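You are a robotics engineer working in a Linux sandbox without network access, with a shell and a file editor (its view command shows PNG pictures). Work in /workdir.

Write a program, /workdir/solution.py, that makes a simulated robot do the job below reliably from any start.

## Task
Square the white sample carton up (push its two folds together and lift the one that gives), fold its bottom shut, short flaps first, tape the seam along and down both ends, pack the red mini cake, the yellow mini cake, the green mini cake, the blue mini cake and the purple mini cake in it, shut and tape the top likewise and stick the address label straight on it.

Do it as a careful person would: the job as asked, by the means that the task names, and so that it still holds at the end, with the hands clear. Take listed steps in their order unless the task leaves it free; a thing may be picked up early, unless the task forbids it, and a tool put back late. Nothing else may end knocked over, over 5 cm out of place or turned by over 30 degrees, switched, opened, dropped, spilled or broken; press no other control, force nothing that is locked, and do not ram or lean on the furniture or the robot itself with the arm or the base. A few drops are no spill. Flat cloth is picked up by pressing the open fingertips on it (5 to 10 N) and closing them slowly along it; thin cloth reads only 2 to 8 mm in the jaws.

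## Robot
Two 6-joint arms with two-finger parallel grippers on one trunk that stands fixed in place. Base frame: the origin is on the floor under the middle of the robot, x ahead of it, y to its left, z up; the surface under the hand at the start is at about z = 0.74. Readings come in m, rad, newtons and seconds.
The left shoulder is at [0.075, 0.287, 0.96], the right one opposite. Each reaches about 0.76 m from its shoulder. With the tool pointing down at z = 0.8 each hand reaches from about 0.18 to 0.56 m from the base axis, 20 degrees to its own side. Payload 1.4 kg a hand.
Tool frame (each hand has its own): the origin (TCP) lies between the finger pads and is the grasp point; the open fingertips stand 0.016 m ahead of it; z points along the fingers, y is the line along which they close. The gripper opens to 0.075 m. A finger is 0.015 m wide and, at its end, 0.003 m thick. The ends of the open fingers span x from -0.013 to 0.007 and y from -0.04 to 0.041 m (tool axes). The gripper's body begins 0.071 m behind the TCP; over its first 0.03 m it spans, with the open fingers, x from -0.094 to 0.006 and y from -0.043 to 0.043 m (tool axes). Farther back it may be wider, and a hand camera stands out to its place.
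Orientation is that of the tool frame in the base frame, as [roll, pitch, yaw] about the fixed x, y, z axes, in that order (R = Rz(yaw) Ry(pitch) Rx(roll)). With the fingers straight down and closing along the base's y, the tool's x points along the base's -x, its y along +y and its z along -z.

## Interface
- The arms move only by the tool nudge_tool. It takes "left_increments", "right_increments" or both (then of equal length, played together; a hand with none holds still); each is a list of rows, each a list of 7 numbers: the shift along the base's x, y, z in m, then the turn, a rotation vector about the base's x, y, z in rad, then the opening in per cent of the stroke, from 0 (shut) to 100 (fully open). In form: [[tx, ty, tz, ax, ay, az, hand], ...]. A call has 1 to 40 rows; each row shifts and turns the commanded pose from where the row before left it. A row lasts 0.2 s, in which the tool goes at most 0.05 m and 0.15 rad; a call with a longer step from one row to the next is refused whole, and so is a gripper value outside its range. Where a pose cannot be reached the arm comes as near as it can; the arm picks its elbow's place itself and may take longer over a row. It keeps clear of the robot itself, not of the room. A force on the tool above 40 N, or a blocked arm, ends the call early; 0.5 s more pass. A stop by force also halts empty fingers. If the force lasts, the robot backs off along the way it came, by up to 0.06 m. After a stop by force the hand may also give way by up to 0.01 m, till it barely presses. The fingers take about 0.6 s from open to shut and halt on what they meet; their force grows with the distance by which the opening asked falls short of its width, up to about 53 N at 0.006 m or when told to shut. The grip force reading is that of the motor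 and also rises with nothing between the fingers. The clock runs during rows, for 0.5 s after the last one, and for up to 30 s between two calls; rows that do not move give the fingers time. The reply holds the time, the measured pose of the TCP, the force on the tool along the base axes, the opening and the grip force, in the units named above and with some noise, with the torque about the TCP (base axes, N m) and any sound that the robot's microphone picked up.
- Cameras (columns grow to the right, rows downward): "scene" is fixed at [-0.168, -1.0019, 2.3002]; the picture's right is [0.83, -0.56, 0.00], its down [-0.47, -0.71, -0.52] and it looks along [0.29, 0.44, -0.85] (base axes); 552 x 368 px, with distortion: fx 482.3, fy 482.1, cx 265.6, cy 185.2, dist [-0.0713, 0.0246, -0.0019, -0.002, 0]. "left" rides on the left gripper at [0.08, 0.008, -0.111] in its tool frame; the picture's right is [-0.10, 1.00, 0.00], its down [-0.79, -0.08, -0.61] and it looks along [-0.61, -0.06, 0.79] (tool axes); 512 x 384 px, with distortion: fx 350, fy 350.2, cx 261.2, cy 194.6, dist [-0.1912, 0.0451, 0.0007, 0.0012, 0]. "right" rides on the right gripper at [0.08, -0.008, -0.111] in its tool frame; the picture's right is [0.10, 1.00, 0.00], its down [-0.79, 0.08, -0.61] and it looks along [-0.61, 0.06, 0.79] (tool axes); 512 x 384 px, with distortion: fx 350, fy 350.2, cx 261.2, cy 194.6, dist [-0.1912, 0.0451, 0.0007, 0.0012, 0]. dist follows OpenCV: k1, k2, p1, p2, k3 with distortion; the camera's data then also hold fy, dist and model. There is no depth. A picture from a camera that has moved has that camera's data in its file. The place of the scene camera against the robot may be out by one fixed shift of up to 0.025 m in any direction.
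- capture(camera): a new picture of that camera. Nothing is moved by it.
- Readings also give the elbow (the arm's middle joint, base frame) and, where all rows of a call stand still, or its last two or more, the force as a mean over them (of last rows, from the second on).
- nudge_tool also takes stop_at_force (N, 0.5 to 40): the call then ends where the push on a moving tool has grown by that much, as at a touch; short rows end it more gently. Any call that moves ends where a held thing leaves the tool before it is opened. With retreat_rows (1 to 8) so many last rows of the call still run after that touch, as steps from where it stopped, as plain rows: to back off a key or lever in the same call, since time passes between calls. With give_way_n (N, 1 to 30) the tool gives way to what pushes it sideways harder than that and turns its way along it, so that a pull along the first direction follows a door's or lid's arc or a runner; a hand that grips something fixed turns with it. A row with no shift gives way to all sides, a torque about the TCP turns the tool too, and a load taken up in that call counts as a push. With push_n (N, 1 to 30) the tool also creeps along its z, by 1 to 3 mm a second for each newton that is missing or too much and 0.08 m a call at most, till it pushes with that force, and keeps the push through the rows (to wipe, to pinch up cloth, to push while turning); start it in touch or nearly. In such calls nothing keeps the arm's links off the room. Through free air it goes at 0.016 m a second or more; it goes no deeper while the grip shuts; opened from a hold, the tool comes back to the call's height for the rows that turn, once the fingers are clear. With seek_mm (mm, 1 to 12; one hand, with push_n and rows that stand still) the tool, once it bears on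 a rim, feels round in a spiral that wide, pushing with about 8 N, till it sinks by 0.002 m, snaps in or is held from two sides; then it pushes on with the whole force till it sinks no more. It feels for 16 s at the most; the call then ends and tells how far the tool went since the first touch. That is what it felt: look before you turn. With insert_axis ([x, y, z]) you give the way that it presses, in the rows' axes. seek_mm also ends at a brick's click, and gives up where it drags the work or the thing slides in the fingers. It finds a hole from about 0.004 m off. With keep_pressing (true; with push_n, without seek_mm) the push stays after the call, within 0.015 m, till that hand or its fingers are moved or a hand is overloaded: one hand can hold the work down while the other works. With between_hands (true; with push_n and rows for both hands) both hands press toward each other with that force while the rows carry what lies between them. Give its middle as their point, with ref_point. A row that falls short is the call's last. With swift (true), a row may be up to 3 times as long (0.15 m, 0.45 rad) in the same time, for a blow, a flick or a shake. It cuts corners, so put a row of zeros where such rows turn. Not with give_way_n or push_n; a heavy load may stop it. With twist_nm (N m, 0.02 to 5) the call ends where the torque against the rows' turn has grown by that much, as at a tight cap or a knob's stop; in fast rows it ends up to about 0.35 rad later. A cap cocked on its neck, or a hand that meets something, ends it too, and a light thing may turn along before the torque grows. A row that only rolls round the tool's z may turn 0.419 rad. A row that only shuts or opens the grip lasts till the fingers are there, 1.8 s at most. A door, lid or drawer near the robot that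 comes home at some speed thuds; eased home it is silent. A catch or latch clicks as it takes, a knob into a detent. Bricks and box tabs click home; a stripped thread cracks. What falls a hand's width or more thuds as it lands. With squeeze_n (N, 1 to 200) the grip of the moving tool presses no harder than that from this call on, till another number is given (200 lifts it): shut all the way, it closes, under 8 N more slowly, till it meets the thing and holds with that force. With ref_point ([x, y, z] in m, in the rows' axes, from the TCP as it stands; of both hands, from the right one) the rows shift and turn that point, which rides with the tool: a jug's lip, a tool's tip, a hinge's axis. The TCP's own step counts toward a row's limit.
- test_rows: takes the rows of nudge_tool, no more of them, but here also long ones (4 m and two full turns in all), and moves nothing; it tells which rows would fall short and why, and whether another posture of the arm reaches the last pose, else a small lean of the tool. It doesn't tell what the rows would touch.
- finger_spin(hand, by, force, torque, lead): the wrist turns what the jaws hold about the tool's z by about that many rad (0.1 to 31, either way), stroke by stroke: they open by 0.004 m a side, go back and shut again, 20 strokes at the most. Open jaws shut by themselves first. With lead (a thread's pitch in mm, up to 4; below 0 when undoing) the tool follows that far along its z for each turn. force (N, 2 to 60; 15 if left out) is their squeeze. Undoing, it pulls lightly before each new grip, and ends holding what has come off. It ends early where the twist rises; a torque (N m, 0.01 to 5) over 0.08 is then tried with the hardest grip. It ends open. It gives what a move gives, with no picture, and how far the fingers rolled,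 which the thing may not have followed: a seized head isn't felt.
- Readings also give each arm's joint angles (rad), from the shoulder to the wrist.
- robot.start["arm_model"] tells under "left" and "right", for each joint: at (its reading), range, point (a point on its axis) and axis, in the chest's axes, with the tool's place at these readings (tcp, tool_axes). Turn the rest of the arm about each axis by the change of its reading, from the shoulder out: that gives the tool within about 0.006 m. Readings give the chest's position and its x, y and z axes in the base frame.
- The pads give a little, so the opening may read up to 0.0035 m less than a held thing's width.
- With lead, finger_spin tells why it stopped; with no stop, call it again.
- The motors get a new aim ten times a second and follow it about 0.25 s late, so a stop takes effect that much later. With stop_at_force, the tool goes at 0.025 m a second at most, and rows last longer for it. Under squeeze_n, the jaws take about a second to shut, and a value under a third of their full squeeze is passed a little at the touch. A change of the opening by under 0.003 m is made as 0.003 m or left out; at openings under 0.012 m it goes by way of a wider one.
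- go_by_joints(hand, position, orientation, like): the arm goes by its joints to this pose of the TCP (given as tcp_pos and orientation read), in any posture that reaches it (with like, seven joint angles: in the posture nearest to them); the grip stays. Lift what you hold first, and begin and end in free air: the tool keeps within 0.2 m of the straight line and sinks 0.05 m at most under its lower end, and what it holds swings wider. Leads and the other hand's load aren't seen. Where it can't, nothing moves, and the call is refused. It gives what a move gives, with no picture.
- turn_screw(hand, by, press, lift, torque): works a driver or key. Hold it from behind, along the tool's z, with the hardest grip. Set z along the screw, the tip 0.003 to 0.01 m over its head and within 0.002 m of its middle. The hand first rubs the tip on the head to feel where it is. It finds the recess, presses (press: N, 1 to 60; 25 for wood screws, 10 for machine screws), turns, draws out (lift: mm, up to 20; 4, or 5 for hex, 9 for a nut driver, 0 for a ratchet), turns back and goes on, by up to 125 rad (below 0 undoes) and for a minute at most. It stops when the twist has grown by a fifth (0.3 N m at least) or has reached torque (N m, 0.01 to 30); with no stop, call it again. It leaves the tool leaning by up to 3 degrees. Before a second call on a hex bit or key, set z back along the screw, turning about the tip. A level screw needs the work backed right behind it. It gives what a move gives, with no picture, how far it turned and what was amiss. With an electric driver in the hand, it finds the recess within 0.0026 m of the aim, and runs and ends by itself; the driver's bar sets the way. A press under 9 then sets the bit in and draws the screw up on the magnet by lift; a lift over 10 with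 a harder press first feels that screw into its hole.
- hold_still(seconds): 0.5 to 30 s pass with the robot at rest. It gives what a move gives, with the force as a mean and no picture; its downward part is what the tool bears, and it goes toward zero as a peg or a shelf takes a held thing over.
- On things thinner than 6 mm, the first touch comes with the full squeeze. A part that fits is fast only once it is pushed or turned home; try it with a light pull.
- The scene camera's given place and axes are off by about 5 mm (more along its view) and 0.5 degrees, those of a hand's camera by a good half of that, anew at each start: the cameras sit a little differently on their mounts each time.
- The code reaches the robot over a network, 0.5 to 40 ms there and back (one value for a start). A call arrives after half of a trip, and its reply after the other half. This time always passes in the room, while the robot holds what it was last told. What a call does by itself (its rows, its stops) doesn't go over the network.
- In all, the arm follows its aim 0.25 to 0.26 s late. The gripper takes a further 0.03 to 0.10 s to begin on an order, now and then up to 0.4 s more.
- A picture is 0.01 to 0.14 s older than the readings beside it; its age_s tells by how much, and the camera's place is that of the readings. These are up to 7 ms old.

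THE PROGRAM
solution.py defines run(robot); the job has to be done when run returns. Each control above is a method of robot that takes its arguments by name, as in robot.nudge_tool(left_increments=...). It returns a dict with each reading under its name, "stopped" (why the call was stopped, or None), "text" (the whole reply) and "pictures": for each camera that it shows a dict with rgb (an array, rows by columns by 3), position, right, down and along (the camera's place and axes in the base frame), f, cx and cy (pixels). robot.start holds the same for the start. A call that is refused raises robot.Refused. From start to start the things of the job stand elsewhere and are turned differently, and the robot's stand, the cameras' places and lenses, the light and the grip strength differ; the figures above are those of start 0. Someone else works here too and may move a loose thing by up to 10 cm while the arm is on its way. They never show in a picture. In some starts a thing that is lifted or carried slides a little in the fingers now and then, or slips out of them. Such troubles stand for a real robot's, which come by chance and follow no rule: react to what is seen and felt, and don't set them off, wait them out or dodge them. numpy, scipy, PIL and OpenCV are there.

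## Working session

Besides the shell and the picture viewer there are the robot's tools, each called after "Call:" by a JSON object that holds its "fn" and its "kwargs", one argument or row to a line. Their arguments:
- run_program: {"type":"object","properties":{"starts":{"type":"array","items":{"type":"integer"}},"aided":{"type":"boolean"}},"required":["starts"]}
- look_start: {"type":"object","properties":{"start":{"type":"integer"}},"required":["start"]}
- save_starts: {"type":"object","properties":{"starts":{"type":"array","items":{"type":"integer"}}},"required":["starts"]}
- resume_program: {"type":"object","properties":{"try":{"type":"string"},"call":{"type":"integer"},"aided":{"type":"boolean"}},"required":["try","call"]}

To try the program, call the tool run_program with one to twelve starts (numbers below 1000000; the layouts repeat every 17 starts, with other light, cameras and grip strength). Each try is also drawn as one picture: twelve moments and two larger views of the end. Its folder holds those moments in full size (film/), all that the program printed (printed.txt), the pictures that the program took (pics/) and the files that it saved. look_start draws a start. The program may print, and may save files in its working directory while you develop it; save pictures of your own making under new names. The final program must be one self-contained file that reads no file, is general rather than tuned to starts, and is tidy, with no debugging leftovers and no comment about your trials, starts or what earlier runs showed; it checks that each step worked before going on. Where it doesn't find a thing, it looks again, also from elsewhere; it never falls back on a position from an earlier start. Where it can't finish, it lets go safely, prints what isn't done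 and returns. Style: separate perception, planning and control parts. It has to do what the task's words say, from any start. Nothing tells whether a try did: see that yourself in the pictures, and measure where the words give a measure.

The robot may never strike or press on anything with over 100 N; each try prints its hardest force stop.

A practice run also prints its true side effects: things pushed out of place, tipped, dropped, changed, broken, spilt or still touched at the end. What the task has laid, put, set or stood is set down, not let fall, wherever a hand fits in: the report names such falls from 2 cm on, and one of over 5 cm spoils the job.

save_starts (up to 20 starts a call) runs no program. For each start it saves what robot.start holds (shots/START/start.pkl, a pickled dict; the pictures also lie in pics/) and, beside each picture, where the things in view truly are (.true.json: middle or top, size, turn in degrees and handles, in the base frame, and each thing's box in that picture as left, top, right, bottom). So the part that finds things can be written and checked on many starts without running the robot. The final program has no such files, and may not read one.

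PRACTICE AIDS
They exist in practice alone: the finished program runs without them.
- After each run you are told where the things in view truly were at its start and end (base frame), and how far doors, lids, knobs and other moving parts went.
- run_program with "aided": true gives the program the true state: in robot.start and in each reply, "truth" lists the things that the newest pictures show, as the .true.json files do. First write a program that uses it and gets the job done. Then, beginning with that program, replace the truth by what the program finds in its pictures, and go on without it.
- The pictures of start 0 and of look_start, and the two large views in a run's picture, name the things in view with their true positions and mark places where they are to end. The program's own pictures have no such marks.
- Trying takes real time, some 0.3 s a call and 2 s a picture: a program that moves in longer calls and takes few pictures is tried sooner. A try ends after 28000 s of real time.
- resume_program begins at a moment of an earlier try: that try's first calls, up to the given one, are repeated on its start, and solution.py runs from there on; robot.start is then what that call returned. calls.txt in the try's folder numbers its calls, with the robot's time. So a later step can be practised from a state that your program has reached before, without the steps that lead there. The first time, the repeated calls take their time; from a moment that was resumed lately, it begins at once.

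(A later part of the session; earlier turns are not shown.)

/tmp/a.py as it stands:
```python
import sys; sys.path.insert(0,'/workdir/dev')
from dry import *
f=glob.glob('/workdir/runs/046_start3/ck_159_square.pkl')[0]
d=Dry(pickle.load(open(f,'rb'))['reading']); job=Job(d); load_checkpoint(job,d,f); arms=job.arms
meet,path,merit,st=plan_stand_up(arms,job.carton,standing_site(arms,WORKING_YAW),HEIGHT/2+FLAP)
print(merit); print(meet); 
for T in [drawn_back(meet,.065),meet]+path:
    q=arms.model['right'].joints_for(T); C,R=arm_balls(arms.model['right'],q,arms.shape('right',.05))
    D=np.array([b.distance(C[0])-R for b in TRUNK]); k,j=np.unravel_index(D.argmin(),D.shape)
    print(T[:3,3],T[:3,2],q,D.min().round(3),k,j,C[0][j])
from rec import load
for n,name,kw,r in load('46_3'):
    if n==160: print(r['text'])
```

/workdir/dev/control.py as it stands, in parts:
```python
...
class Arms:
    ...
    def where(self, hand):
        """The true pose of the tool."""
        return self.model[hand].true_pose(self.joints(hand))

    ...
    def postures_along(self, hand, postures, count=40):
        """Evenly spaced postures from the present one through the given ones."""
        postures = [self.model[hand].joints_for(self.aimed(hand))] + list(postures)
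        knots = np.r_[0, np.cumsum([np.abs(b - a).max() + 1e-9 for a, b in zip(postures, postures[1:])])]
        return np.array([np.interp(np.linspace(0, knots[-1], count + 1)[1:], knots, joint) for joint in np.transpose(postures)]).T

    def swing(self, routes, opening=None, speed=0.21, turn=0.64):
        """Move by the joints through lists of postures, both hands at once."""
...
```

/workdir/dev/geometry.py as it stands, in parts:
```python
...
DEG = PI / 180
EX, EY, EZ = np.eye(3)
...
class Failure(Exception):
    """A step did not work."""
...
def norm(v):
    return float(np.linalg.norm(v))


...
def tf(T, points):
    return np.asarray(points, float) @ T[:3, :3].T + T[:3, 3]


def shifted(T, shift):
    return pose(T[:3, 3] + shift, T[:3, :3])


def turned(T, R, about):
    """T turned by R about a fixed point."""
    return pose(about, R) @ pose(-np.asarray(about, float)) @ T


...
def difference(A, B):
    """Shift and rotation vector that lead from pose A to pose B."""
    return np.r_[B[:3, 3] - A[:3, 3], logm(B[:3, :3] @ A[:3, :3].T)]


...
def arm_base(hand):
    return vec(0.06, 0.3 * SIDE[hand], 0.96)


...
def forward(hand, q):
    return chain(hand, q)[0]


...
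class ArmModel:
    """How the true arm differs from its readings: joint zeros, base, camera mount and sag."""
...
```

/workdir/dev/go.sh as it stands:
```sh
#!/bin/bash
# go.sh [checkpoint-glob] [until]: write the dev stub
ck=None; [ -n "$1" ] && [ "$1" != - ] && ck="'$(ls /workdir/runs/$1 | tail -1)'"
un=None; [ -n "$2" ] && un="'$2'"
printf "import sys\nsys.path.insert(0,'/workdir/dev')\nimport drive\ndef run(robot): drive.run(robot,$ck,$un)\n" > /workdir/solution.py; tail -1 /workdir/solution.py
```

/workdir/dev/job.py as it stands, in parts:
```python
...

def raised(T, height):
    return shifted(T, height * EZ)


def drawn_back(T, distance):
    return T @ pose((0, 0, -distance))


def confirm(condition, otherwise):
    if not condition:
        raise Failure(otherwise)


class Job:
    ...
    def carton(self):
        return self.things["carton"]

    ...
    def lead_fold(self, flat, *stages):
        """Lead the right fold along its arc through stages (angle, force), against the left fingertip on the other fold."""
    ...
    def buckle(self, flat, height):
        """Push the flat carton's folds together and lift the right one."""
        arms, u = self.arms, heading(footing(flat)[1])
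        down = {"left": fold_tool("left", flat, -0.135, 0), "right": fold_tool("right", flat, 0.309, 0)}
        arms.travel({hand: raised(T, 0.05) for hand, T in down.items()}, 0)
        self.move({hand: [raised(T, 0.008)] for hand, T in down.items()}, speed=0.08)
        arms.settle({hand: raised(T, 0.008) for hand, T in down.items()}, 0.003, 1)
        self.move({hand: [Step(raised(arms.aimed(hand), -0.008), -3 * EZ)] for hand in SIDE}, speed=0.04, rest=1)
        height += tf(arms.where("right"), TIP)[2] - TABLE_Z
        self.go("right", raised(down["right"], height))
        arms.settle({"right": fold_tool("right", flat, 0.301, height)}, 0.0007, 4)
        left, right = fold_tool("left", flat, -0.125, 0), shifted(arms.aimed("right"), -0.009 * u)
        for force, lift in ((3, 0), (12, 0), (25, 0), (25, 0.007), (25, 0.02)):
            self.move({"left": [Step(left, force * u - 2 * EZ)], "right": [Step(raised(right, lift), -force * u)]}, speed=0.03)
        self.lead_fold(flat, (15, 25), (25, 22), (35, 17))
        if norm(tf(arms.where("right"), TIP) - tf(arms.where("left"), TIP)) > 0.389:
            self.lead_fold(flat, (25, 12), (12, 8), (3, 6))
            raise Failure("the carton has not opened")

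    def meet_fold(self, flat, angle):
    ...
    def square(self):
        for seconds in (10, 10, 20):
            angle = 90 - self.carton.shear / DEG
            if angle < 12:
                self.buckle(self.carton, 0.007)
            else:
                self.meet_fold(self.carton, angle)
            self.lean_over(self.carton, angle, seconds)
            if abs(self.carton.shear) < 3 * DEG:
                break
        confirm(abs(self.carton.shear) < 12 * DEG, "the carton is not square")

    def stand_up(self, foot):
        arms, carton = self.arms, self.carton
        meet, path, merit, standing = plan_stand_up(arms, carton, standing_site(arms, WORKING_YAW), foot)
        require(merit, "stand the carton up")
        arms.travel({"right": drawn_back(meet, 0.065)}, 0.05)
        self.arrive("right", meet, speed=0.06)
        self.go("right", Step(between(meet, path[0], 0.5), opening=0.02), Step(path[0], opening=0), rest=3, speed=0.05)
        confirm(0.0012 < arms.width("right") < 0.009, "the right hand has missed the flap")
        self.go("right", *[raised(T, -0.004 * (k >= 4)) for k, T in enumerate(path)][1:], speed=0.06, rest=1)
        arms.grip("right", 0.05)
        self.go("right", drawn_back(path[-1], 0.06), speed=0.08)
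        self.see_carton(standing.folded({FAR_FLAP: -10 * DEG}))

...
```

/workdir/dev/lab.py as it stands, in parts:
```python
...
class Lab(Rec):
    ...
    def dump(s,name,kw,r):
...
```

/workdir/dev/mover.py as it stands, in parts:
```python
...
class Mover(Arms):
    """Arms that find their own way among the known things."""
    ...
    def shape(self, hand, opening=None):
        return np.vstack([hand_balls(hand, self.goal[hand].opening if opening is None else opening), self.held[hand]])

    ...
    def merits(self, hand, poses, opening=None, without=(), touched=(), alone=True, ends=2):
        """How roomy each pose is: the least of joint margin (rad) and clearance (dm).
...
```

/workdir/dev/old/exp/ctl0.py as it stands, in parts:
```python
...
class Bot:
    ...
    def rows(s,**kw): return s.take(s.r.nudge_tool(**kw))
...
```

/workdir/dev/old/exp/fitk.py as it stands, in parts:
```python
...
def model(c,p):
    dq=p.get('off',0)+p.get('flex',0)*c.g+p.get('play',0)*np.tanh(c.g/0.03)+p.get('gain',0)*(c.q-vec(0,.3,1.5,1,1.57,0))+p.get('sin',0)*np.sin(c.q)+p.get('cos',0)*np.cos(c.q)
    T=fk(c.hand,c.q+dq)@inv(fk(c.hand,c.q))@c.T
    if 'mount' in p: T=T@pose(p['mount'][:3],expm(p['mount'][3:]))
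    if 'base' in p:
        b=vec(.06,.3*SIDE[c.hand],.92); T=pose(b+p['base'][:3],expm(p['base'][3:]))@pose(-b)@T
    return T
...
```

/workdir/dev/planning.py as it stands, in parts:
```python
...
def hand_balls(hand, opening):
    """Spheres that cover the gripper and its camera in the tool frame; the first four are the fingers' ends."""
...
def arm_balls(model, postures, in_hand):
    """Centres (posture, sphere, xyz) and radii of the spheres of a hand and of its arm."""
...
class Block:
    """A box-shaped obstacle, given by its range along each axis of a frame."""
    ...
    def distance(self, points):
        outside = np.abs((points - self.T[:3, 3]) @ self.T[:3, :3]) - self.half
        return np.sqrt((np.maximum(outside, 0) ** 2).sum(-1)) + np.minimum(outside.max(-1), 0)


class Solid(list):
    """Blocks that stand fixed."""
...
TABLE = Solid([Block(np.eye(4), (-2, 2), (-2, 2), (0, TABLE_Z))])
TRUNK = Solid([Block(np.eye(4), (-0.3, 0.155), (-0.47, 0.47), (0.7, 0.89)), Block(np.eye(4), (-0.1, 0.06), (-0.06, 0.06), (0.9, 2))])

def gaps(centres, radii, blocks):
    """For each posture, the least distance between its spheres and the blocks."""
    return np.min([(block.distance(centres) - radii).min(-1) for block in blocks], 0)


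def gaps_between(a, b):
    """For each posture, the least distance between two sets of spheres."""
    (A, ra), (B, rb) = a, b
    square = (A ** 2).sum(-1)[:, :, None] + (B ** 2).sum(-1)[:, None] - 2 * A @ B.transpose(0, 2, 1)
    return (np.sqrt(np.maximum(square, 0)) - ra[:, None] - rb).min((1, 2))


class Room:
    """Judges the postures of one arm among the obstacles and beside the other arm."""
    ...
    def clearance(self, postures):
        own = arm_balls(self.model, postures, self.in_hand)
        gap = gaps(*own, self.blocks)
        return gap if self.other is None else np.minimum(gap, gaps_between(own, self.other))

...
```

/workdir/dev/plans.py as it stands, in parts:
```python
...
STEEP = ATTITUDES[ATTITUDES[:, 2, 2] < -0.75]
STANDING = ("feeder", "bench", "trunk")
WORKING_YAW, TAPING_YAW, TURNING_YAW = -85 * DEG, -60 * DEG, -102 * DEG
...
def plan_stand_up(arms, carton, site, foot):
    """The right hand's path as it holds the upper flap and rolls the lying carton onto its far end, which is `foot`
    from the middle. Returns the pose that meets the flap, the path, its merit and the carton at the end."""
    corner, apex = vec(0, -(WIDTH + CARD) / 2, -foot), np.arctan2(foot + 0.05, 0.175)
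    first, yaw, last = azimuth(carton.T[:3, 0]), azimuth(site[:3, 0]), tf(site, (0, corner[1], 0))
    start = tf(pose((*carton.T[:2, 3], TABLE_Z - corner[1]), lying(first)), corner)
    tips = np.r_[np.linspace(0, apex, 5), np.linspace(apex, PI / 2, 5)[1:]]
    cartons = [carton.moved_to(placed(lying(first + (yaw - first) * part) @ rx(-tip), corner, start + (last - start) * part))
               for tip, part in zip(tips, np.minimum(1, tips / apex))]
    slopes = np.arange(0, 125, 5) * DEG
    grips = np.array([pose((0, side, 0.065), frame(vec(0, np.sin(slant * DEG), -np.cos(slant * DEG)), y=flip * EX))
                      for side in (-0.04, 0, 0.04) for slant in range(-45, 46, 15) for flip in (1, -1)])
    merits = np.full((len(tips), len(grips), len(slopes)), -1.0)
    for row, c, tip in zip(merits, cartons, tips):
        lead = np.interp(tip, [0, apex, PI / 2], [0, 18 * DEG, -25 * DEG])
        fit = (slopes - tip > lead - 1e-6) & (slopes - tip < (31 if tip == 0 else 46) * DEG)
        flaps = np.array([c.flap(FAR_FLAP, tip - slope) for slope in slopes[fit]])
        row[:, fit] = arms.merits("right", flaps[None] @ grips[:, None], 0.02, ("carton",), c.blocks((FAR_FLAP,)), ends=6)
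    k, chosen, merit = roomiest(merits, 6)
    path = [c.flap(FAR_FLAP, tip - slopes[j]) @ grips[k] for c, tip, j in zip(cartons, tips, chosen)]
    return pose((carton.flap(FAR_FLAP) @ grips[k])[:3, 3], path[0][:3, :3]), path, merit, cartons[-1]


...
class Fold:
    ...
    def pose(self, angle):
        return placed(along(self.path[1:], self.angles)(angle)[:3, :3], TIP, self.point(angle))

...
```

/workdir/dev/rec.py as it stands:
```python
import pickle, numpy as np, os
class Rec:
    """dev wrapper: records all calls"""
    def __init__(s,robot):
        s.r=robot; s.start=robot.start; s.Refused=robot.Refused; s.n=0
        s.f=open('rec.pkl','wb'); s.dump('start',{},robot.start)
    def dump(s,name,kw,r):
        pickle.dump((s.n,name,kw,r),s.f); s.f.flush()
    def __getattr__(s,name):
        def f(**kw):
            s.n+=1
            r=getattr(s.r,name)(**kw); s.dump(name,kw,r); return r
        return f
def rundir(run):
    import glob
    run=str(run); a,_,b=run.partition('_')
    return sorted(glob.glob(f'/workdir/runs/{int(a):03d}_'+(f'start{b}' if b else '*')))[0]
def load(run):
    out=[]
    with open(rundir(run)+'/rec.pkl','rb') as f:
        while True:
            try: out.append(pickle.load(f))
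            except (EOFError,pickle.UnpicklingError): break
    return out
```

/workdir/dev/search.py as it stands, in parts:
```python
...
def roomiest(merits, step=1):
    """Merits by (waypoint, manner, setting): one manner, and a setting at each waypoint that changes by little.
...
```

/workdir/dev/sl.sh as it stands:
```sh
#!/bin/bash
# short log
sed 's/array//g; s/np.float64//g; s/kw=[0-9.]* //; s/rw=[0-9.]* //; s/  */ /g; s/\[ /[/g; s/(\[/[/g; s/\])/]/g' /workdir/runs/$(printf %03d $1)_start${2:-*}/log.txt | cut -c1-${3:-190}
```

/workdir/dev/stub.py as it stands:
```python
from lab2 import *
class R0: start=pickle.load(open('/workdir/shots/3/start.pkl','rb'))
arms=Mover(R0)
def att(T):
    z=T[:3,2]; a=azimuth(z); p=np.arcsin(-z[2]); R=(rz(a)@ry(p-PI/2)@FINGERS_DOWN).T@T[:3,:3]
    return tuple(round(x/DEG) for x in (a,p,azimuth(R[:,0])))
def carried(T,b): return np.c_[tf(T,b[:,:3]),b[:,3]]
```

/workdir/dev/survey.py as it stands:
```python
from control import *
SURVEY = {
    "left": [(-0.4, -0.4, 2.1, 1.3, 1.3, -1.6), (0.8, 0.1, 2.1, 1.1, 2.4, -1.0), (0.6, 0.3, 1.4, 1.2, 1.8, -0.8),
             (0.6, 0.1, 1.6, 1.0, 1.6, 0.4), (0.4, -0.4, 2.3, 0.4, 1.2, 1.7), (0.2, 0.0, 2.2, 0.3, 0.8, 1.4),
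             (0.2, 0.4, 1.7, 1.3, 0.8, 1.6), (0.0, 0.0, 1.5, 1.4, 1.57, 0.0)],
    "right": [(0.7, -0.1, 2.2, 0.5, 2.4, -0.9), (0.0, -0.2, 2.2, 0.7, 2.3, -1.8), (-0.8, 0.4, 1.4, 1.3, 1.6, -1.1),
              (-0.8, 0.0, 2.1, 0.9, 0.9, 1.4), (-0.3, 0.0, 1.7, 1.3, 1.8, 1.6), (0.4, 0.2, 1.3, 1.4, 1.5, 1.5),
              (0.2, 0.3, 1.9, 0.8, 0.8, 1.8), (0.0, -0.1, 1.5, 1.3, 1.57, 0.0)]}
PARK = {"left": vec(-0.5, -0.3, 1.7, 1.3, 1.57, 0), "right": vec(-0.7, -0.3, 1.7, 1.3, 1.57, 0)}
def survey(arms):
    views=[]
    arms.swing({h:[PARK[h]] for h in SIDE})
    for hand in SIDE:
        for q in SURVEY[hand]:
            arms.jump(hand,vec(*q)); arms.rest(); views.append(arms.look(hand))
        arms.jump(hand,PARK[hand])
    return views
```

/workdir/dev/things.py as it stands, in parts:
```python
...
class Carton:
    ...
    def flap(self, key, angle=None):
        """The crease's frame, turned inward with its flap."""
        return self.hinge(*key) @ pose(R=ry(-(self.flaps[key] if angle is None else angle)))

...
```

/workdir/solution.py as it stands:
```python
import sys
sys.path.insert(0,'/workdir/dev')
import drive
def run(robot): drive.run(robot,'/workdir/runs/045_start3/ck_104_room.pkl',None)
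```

```bash
cd /workdir/dev; python - <<'E'
import re
p=open('plans.py').read()
p=p.replace('''    k, chosen, merit = roomiest(merits, 6)
    path = [c.flap(FAR_FLAP, tip - slopes[j]) @ grips[k] for c, tip, j in zip(cartons, tips, chosen)]
    return pose((carton.flap(FAR_FLAP) @ grips[k])[:3, 3], path[0][:3, :3]), path, merit, cartons[-1]
''','''    meets = np.array([[pose((carton.flap(FAR_FLAP) @ grip)[:3, 3], (cartons[0].flap(FAR_FLAP, -slope) @ grip)[:3, :3]) for slope in slopes[:7]]
                      for grip in grips])
    for back in (0, FLAP_ENTRY):
        merits[0, :, :7] = np.minimum(merits[0, :, :7], arms.merits("right", drawn_back(meets, back), 0.05, ("carton",)) - 0.05)
    k, chosen, merit = roomiest(merits, 6)
    return meets[k, chosen[0]], [c.flap(FAR_FLAP, tip - slopes[j]) @ grips[k] for c, tip, j in zip(cartons, tips, chosen)], merit, cartons[-1]
''')
p=p.replace('''STANDING = (''','''FLAP_ENTRY = 0.052
STANDING = (''')
open('plans.py','w').write(p)
j=open('job.py').read()
j=j.replace('''def raised(T, height):
    return shifted(T, height * EZ)


def drawn_back(T, distance):
    return T @ pose((0, 0, -distance))


''','')
j=j.replace('drawn_back(meet, 0.065)','drawn_back(meet, FLAP_ENTRY)')
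j=j.replace('''        if norm(tf(arms.where("right"), TIP) - tf(arms.where("left"), TIP)) > 0.389:
            self.lead_fold(flat, (25, 12), (12, 8), (3, 6))
            raise Failure("the carton has not opened")
''','''        span = norm(tf(arms.where("right"), TIP) - tf(arms.where("left"), TIP))
        confirm(span < 0.389, "the carton has not opened")
''')
j=j.replace('''        for seconds in (10, 10, 20):''','''        for seconds in (6, 10, 20):''').replace("if abs(self.carton.shear) < 3 * DEG:","if self.carton.shear < 4 * DEG:")
open('job.py','w').write(j)
g=open('geometry.py').read()
g=g.replace('''def turned(T, R, about):''','''def raised(T, height):
    return shifted(T, height * EZ)


def drawn_back(T, distance):
    """A tool pose moved back along its fingers."""
    return T @ pose((0, 0, -distance))


def turned(T, R, about):''')
open('geometry.py','w').write(g)
E
python /tmp/a.py | head -20; python dry.py /workdir/runs/046_start3/ck_159_square.pkl b_tape; ./go.sh '046_start3/ck_159*' b_short
```

```text
0.09380051234627178
[[-0.017 -0.5    0.866  0.258]
 [-1.     0.008 -0.015 -0.237]
 [ 0.    -0.866 -0.5    0.915]
 [ 0.     0.     0.     1.   ]]
[ 0.202 -0.236  0.948] [ 0.866 -0.015 -0.5  ] [ 1.553 -0.596  2.678  1.072  2.624 -0.018] 0.024 1 29 [ 0.06  -0.124  1.031]
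[ 0.258 -0.237  0.915] [ 0.866 -0.015 -0.5  ] [ 1.099 -0.685  2.909  0.288  2.472 -0.777] 0.029 0 14 [ 0.169 -0.223  0.937]
[ 0.267 -0.237  0.948] [ 0.866 -0.015 -0.5  ] [ 1.036 -0.752  2.802  0.404  2.434 -0.853] 0.062 0 7 [ 0.207 -0.227  0.947]
[ 0.271 -0.253  0.991] [ 0.766  0.007 -0.643] [ 0.814 -0.8    2.544  0.725  2.167 -0.99 ] 0.108 0 38 [ 0.005 -0.358  1.046]
[ 0.279 -0.267  1.021] [ 0.707  0.025 -0.707] [ 0.627 -0.765  2.375  0.856  1.989 -1.137] 0.111 0 38 [-0.002 -0.346  1.049]
[ 0.297 -0.277  1.044] [ 0.573  0.035 -0.819] [ 0.418 -0.581  2.127  1.031  1.786 -1.288] 0.126 0 38 [ 0.008 -0.325  1.064]
[ 0.317 -0.284  1.055] [ 0.421  0.037 -0.906] [ 0.291 -0.366  1.894  1.202  1.671 -1.401] 0.14 0 38 [ 0.03  -0.312  1.078]
[ 0.365 -0.28   1.051] [ 0.421  0.037 -0.906] [ 0.251 -0.199  1.798  1.127  1.655 -1.437] 0.146 0 38 [ 0.05  -0.305  1.084]
[ 0.411 -0.276  1.037] [ 0.421  0.037 -0.906] [ 0.225 -0.039  1.714  1.048  1.644 -1.461] 0.149 0 38 [ 0.07  -0.3    1.087]
[ 0.454 -0.272  1.015] [ 0.421  0.037 -0.906] [ 0.207  0.113  1.644  0.964  1.637 -1.477] 0.149 0 38 [ 0.09  -0.297  1.087]
[ 0.492 -0.269  0.986] [ 0.421  0.037 -0.906] [ 0.195  0.257  1.591  0.873  1.632 -1.488] 0.145 0 38 [ 0.108 -0.293  1.083]
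time: 247.7
left_tcp_pos: [0.3032, -0.0237, 1.0272]
left_orientation: [-2.428, -0.047, 2.993]
left_contact_force: [1.2, 0.8, -0.3]
stand       16s cpu 0.5 stand the carton up 0.09
stage        0s cpu 0.0 
b_spread    17s cpu 3.2 spread the long flaps 0.08
b_short     42s cpu 1.3 fold the right flap 0.08; take a long flap 0.07
b_long      40s cpu 1.0 take a long flap 0.08
b_tape      85s cpu 0.9 
total 199 s
def run(robot): drive.run(robot,'/workdir/runs/046_start3/ck_159_square.pkl','b_short')
```

Call:
{"fn": "resume_program", "kwargs": {
  "try": "046_start3",
  "call": 159,
  "aided": true
}}

```text
start 3: the program ran to its end; ended at 248 s after 4 calls; force stops 0; side effects: none; picture: runs/047_start3/film.png
truly, at the start (base frame, m): white sample carton middle [0.372, -0.214, 0.742], turned -88.0 degrees; mini cake middle [0.294, 0.19, 0.76], turned 18.0 degrees; white sample carton inside top [0.327, -0.216, 0.828], turned -88.0 degrees; mini cake middle [0.327, 0.031, 0.76], turned -106.0 degrees; mini cake middle [0.42, -0.016, 0.76], turned -171.0 degrees; mini cake middle [0.541, -0.087, 0.76], turned 9.0 degrees; mini cake middle [0.376, 0.221, 0.76], turned -108.0 degrees; address label middle [0.537, 0.071, 0.815], turned -88.0 degrees; white sample carton left bottom flap middle [0.28, -0.183, 0.749], turned to 0.0 degrees (shut 90.0, open 0.0); white sample carton left wall middle [0.37, -0.179, 0.749], turned to 2.0 degrees (shut 90.0, open 0.0); white sample carton front bottom flap middle [0.278, -0.218, 0.742], turned to 0.0 degrees (shut 90.0, open 0.0); white sample carton left top flap middle [0.46, -0.175, 0.749], turned to 0.0 degrees (shut 90.0, open 0.0); white sample carton front top flap middle [0.465, -0.21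, 0.742], turned to 0.0 degrees (shut 90.0, open 0.0); white sample carton back bottom flap middle [0.285, -0.388, 0.752], turned to 0.0 degrees (shut 90.0, open 0.0); white sample carton back wall middle [0.379, -0.384, 0.752], turned to 178.0 degrees (shut 90.0, open 0.0); white sample carton right bottom flap middle [0.29, -0.423, 0.745], turned to -0.0 degrees (shut 90.0, open 0.0)
truly, at the end (base frame, m): white sample carton middle [0.374, -0.21, 0.742], turned -91.0 degrees; mini cake middle [0.294, 0.19, 0.76], turned 18.0 degrees; white sample carton inside top [0.329, -0.209, 0.828], turned -91.0 degrees; mini cake middle [0.327, 0.031, 0.76], turned -106.0 degrees; mini cake middle [0.42, 0.05, 0.76], turned 174.0 degrees; mini cake middle [0.376, 0.221, 0.76], turned -108.0 degrees; address label middle [0.537, 0.071, 0.815], turned -88.0 degrees; white sample carton back bottom flap middle [0.28, -0.197, 0.915], turned to 0.0 degrees (shut 90.0, open 0.0); white sample carton back wall middle [0.374, -0.199, 0.915], turned to 86.3 degrees (shut 90.0, open 0.0); white sample carton right bottom flap middle [0.282, -0.325, 0.828], turned to 0.1 degrees (shut 90.0, open 0.0); white sample carton left bottom flap middle [0.286, -0.081, 0.828], turned to -0.0 degrees (shut 90.0, open 0.0); white sample carton left wall middle [0.376, -0.083, 0.828], turned to 93.7 degrees (shut 90.0, open 0.0); white sample carton front bottom flap middle [0.28, -0.209, 0.742], turned to 0.5 degrees (shut 90.0, open 0.0); white sample carton right wall middle [0.372, -0.326, 0.829], turned to 93.7 degrees (shut 90.0, open 0.0); white sample carton back top flap middle [0.468, -0.201, 0.915], turned to 0.0 degrees (shut 90.0, open 0.0); white sample carton left top flap middle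 [0.466, -0.085, 0.828], turned to 0.8 degrees (shut 90.0, open 0.0)
truly, parts that move: white sample carton left bottom flap turns from 90 (shut) to 0 (open) degrees: 0 at the start, 0 to 0 on the way, -0 at the end; white sample carton left wall turns from 90 (shut) to 0 (open) degrees: 2 at the start, 2 to 93.7 on the way, 93.7 at the end; white sample carton front bottom flap turns from 90 (shut) to 0 (open) degrees: 0 at the start, 0 to 0.5 on the way, 0.5 at the end; white sample carton left top flap turns from 90 (shut) to 0 (open) degrees: 0 at the start, 0 to 0.8 on the way, 0.8 at the end; white sample carton front top flap turns from 90 (shut) to 0 (open) degrees: 0 at the start, 0 to 0 on the way, 0 at the end; white sample carton back bottom flap turns from 90 (shut) to 0 (open) degrees: 0 at the start, 0 to 0 on the way, 0 at the end; white sample carton back wall turns from 90 (shut) to 0 (open) degrees: 178 at the start, 45 to 178 on the way, 86.3 at the end; white sample carton right bottom flap turns from 90 (shut) to 0 (open) degrees: -0 at the start, -0 to 0.1 on the way, 0.1 at the end
FAILED 160 an arm was stopped on its way: out of reach
```

```bash
cd /workdir/dev; ./sl.sh 47 3 | head -3; python - <<'E'
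from rec import load
for n,name,kw,r in load('47_3'):
    print(n,name,len(kw.get('right_increments',[])))
    if name=='nudge_tool': print(r['text'][-900:])
E
grep -h "robot's body" /workdir/runs/0{26,29}*/log.txt
```

```text
TEXT 160 right hand out of reach, approached as far as the arm can: row 6 (row 6: the arm would meet the robot's body; short by 0.005 m and 0.07 rad)
Traceback (most recent call last):
 File "/workdir/dev/drive.py", line 93, in run
0 start 0
160 nudge_tool 6
cp_pos: [0.3029, -0.0237, 1.027]
left_orientation: [-2.428, -0.047, 2.993]
left_contact_force: [0.3, 0.9, -1.1]
left_torque: [-0.01, -0.06, 0.0]
left_grip_width: 0.0749
left_grip_force: 0.1
left_joint angles: [0.627, 0.323, 0.0, 1.45, 1.025, 0.93, 0.613]
left_elbow: [0.144, 0.2391, 1.21]
right_tcp_pos: [0.2174, -0.2315, 0.9547]
right_orientation: [-2.145, 0.021, -1.584]
right_contact_force: [-0.8, -0.2, 1.6]
right_torque: [-0.05, 0.12, 0.02]
right_grip_width: 0.0493
right_grip_force: 0.1
right_joint angles: [1.41, -0.712, 0.0, 2.69, 0.922, 2.546, -0.265]
right_elbow: [0.035, -0.451, 1.16]
right hand out of reach, approached as far as the arm can: row 6 (row 6: the arm would meet the robot's body; short by 0.005 m and 0.07 rad)
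right joints allow a turn about the tool's z of: [0.0, -1.222]
chest position: [0.0, -0.0001, 0.96]
chest axes: [[1.0, 0.0, 0.0], [0.0, 1.0, 0.0], [0.0, 0.0, 1.0]]
161 capture 0
162 capture 0
163 capture 0
TEXT 78 right hand out of reach, approached as far as the arm can: row 8 (row 8: the arm would meet the robot's body; short by 0.015 m and 0.052 rad)
TEXT 79 right hand out of reach, approached as far as the arm can: row 1 (row 1: the arm would meet the robot's body; short by 0.014 m and 0.052 rad)
TEXT 80 right hand out of reach, approached as far as the arm can: row 1 (row 1: the arm would meet the robot's body; short by 0.018 m and 0.052 rad)
TEXT 81 right hand out of reach, approached as far as the arm can: row 1 (row 1: the arm would meet the robot's body; short by 0.015 m and 0.052 rad)
TEXT 143 right hand out of reach, approached as far as the arm can: row 16 (row 16: the arm would meet the robot's body; short by 0.003 m and 0.052 rad)
```

```bash
cd /workdir; python - <<'E'
import cv2,glob
f=sorted(glob.glob('runs/047_start3/film/*.png'))[-1]; im=cv2.imread(f); print(im.shape); cv2.imwrite('tmp/m.png',im)
E
ls dev/old/exp | head -50; grep -l test_rows dev/old/exp/* 
```

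```text
(400, 640, 3)
ba.py
cam0.py
ctl0.py
exp10.py
exp11.py
exp12.py
exp13.py
exp14.py
exp15.py
exp16.py
exp17.py
exp18.py
exp19.py
exp20.py
exp21.py
exp22.py
exp23.py
exp24.py
exp25.py
exp26.py
exp3.py
exp4.py
exp5.py
exp6.py
exp7.py
exp8.py
exp9.py
fitk.py
gunlook.py
gunr.py
hold1.py
hold2.py
kin.py
mba.py
mosaic.py
ovl.py
pick_survey.py
sfm.py
stiff.py
stiff2.py
t2s.py
tumb0.py
tumb1.py
tumb2.py
tumb3.py
tumb4.py
```

View /workdir/tmp/m.png

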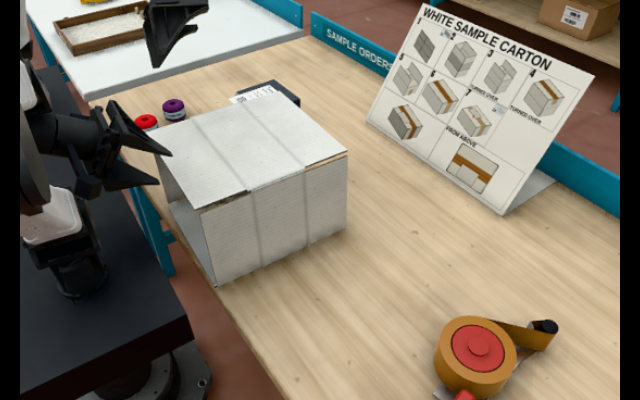

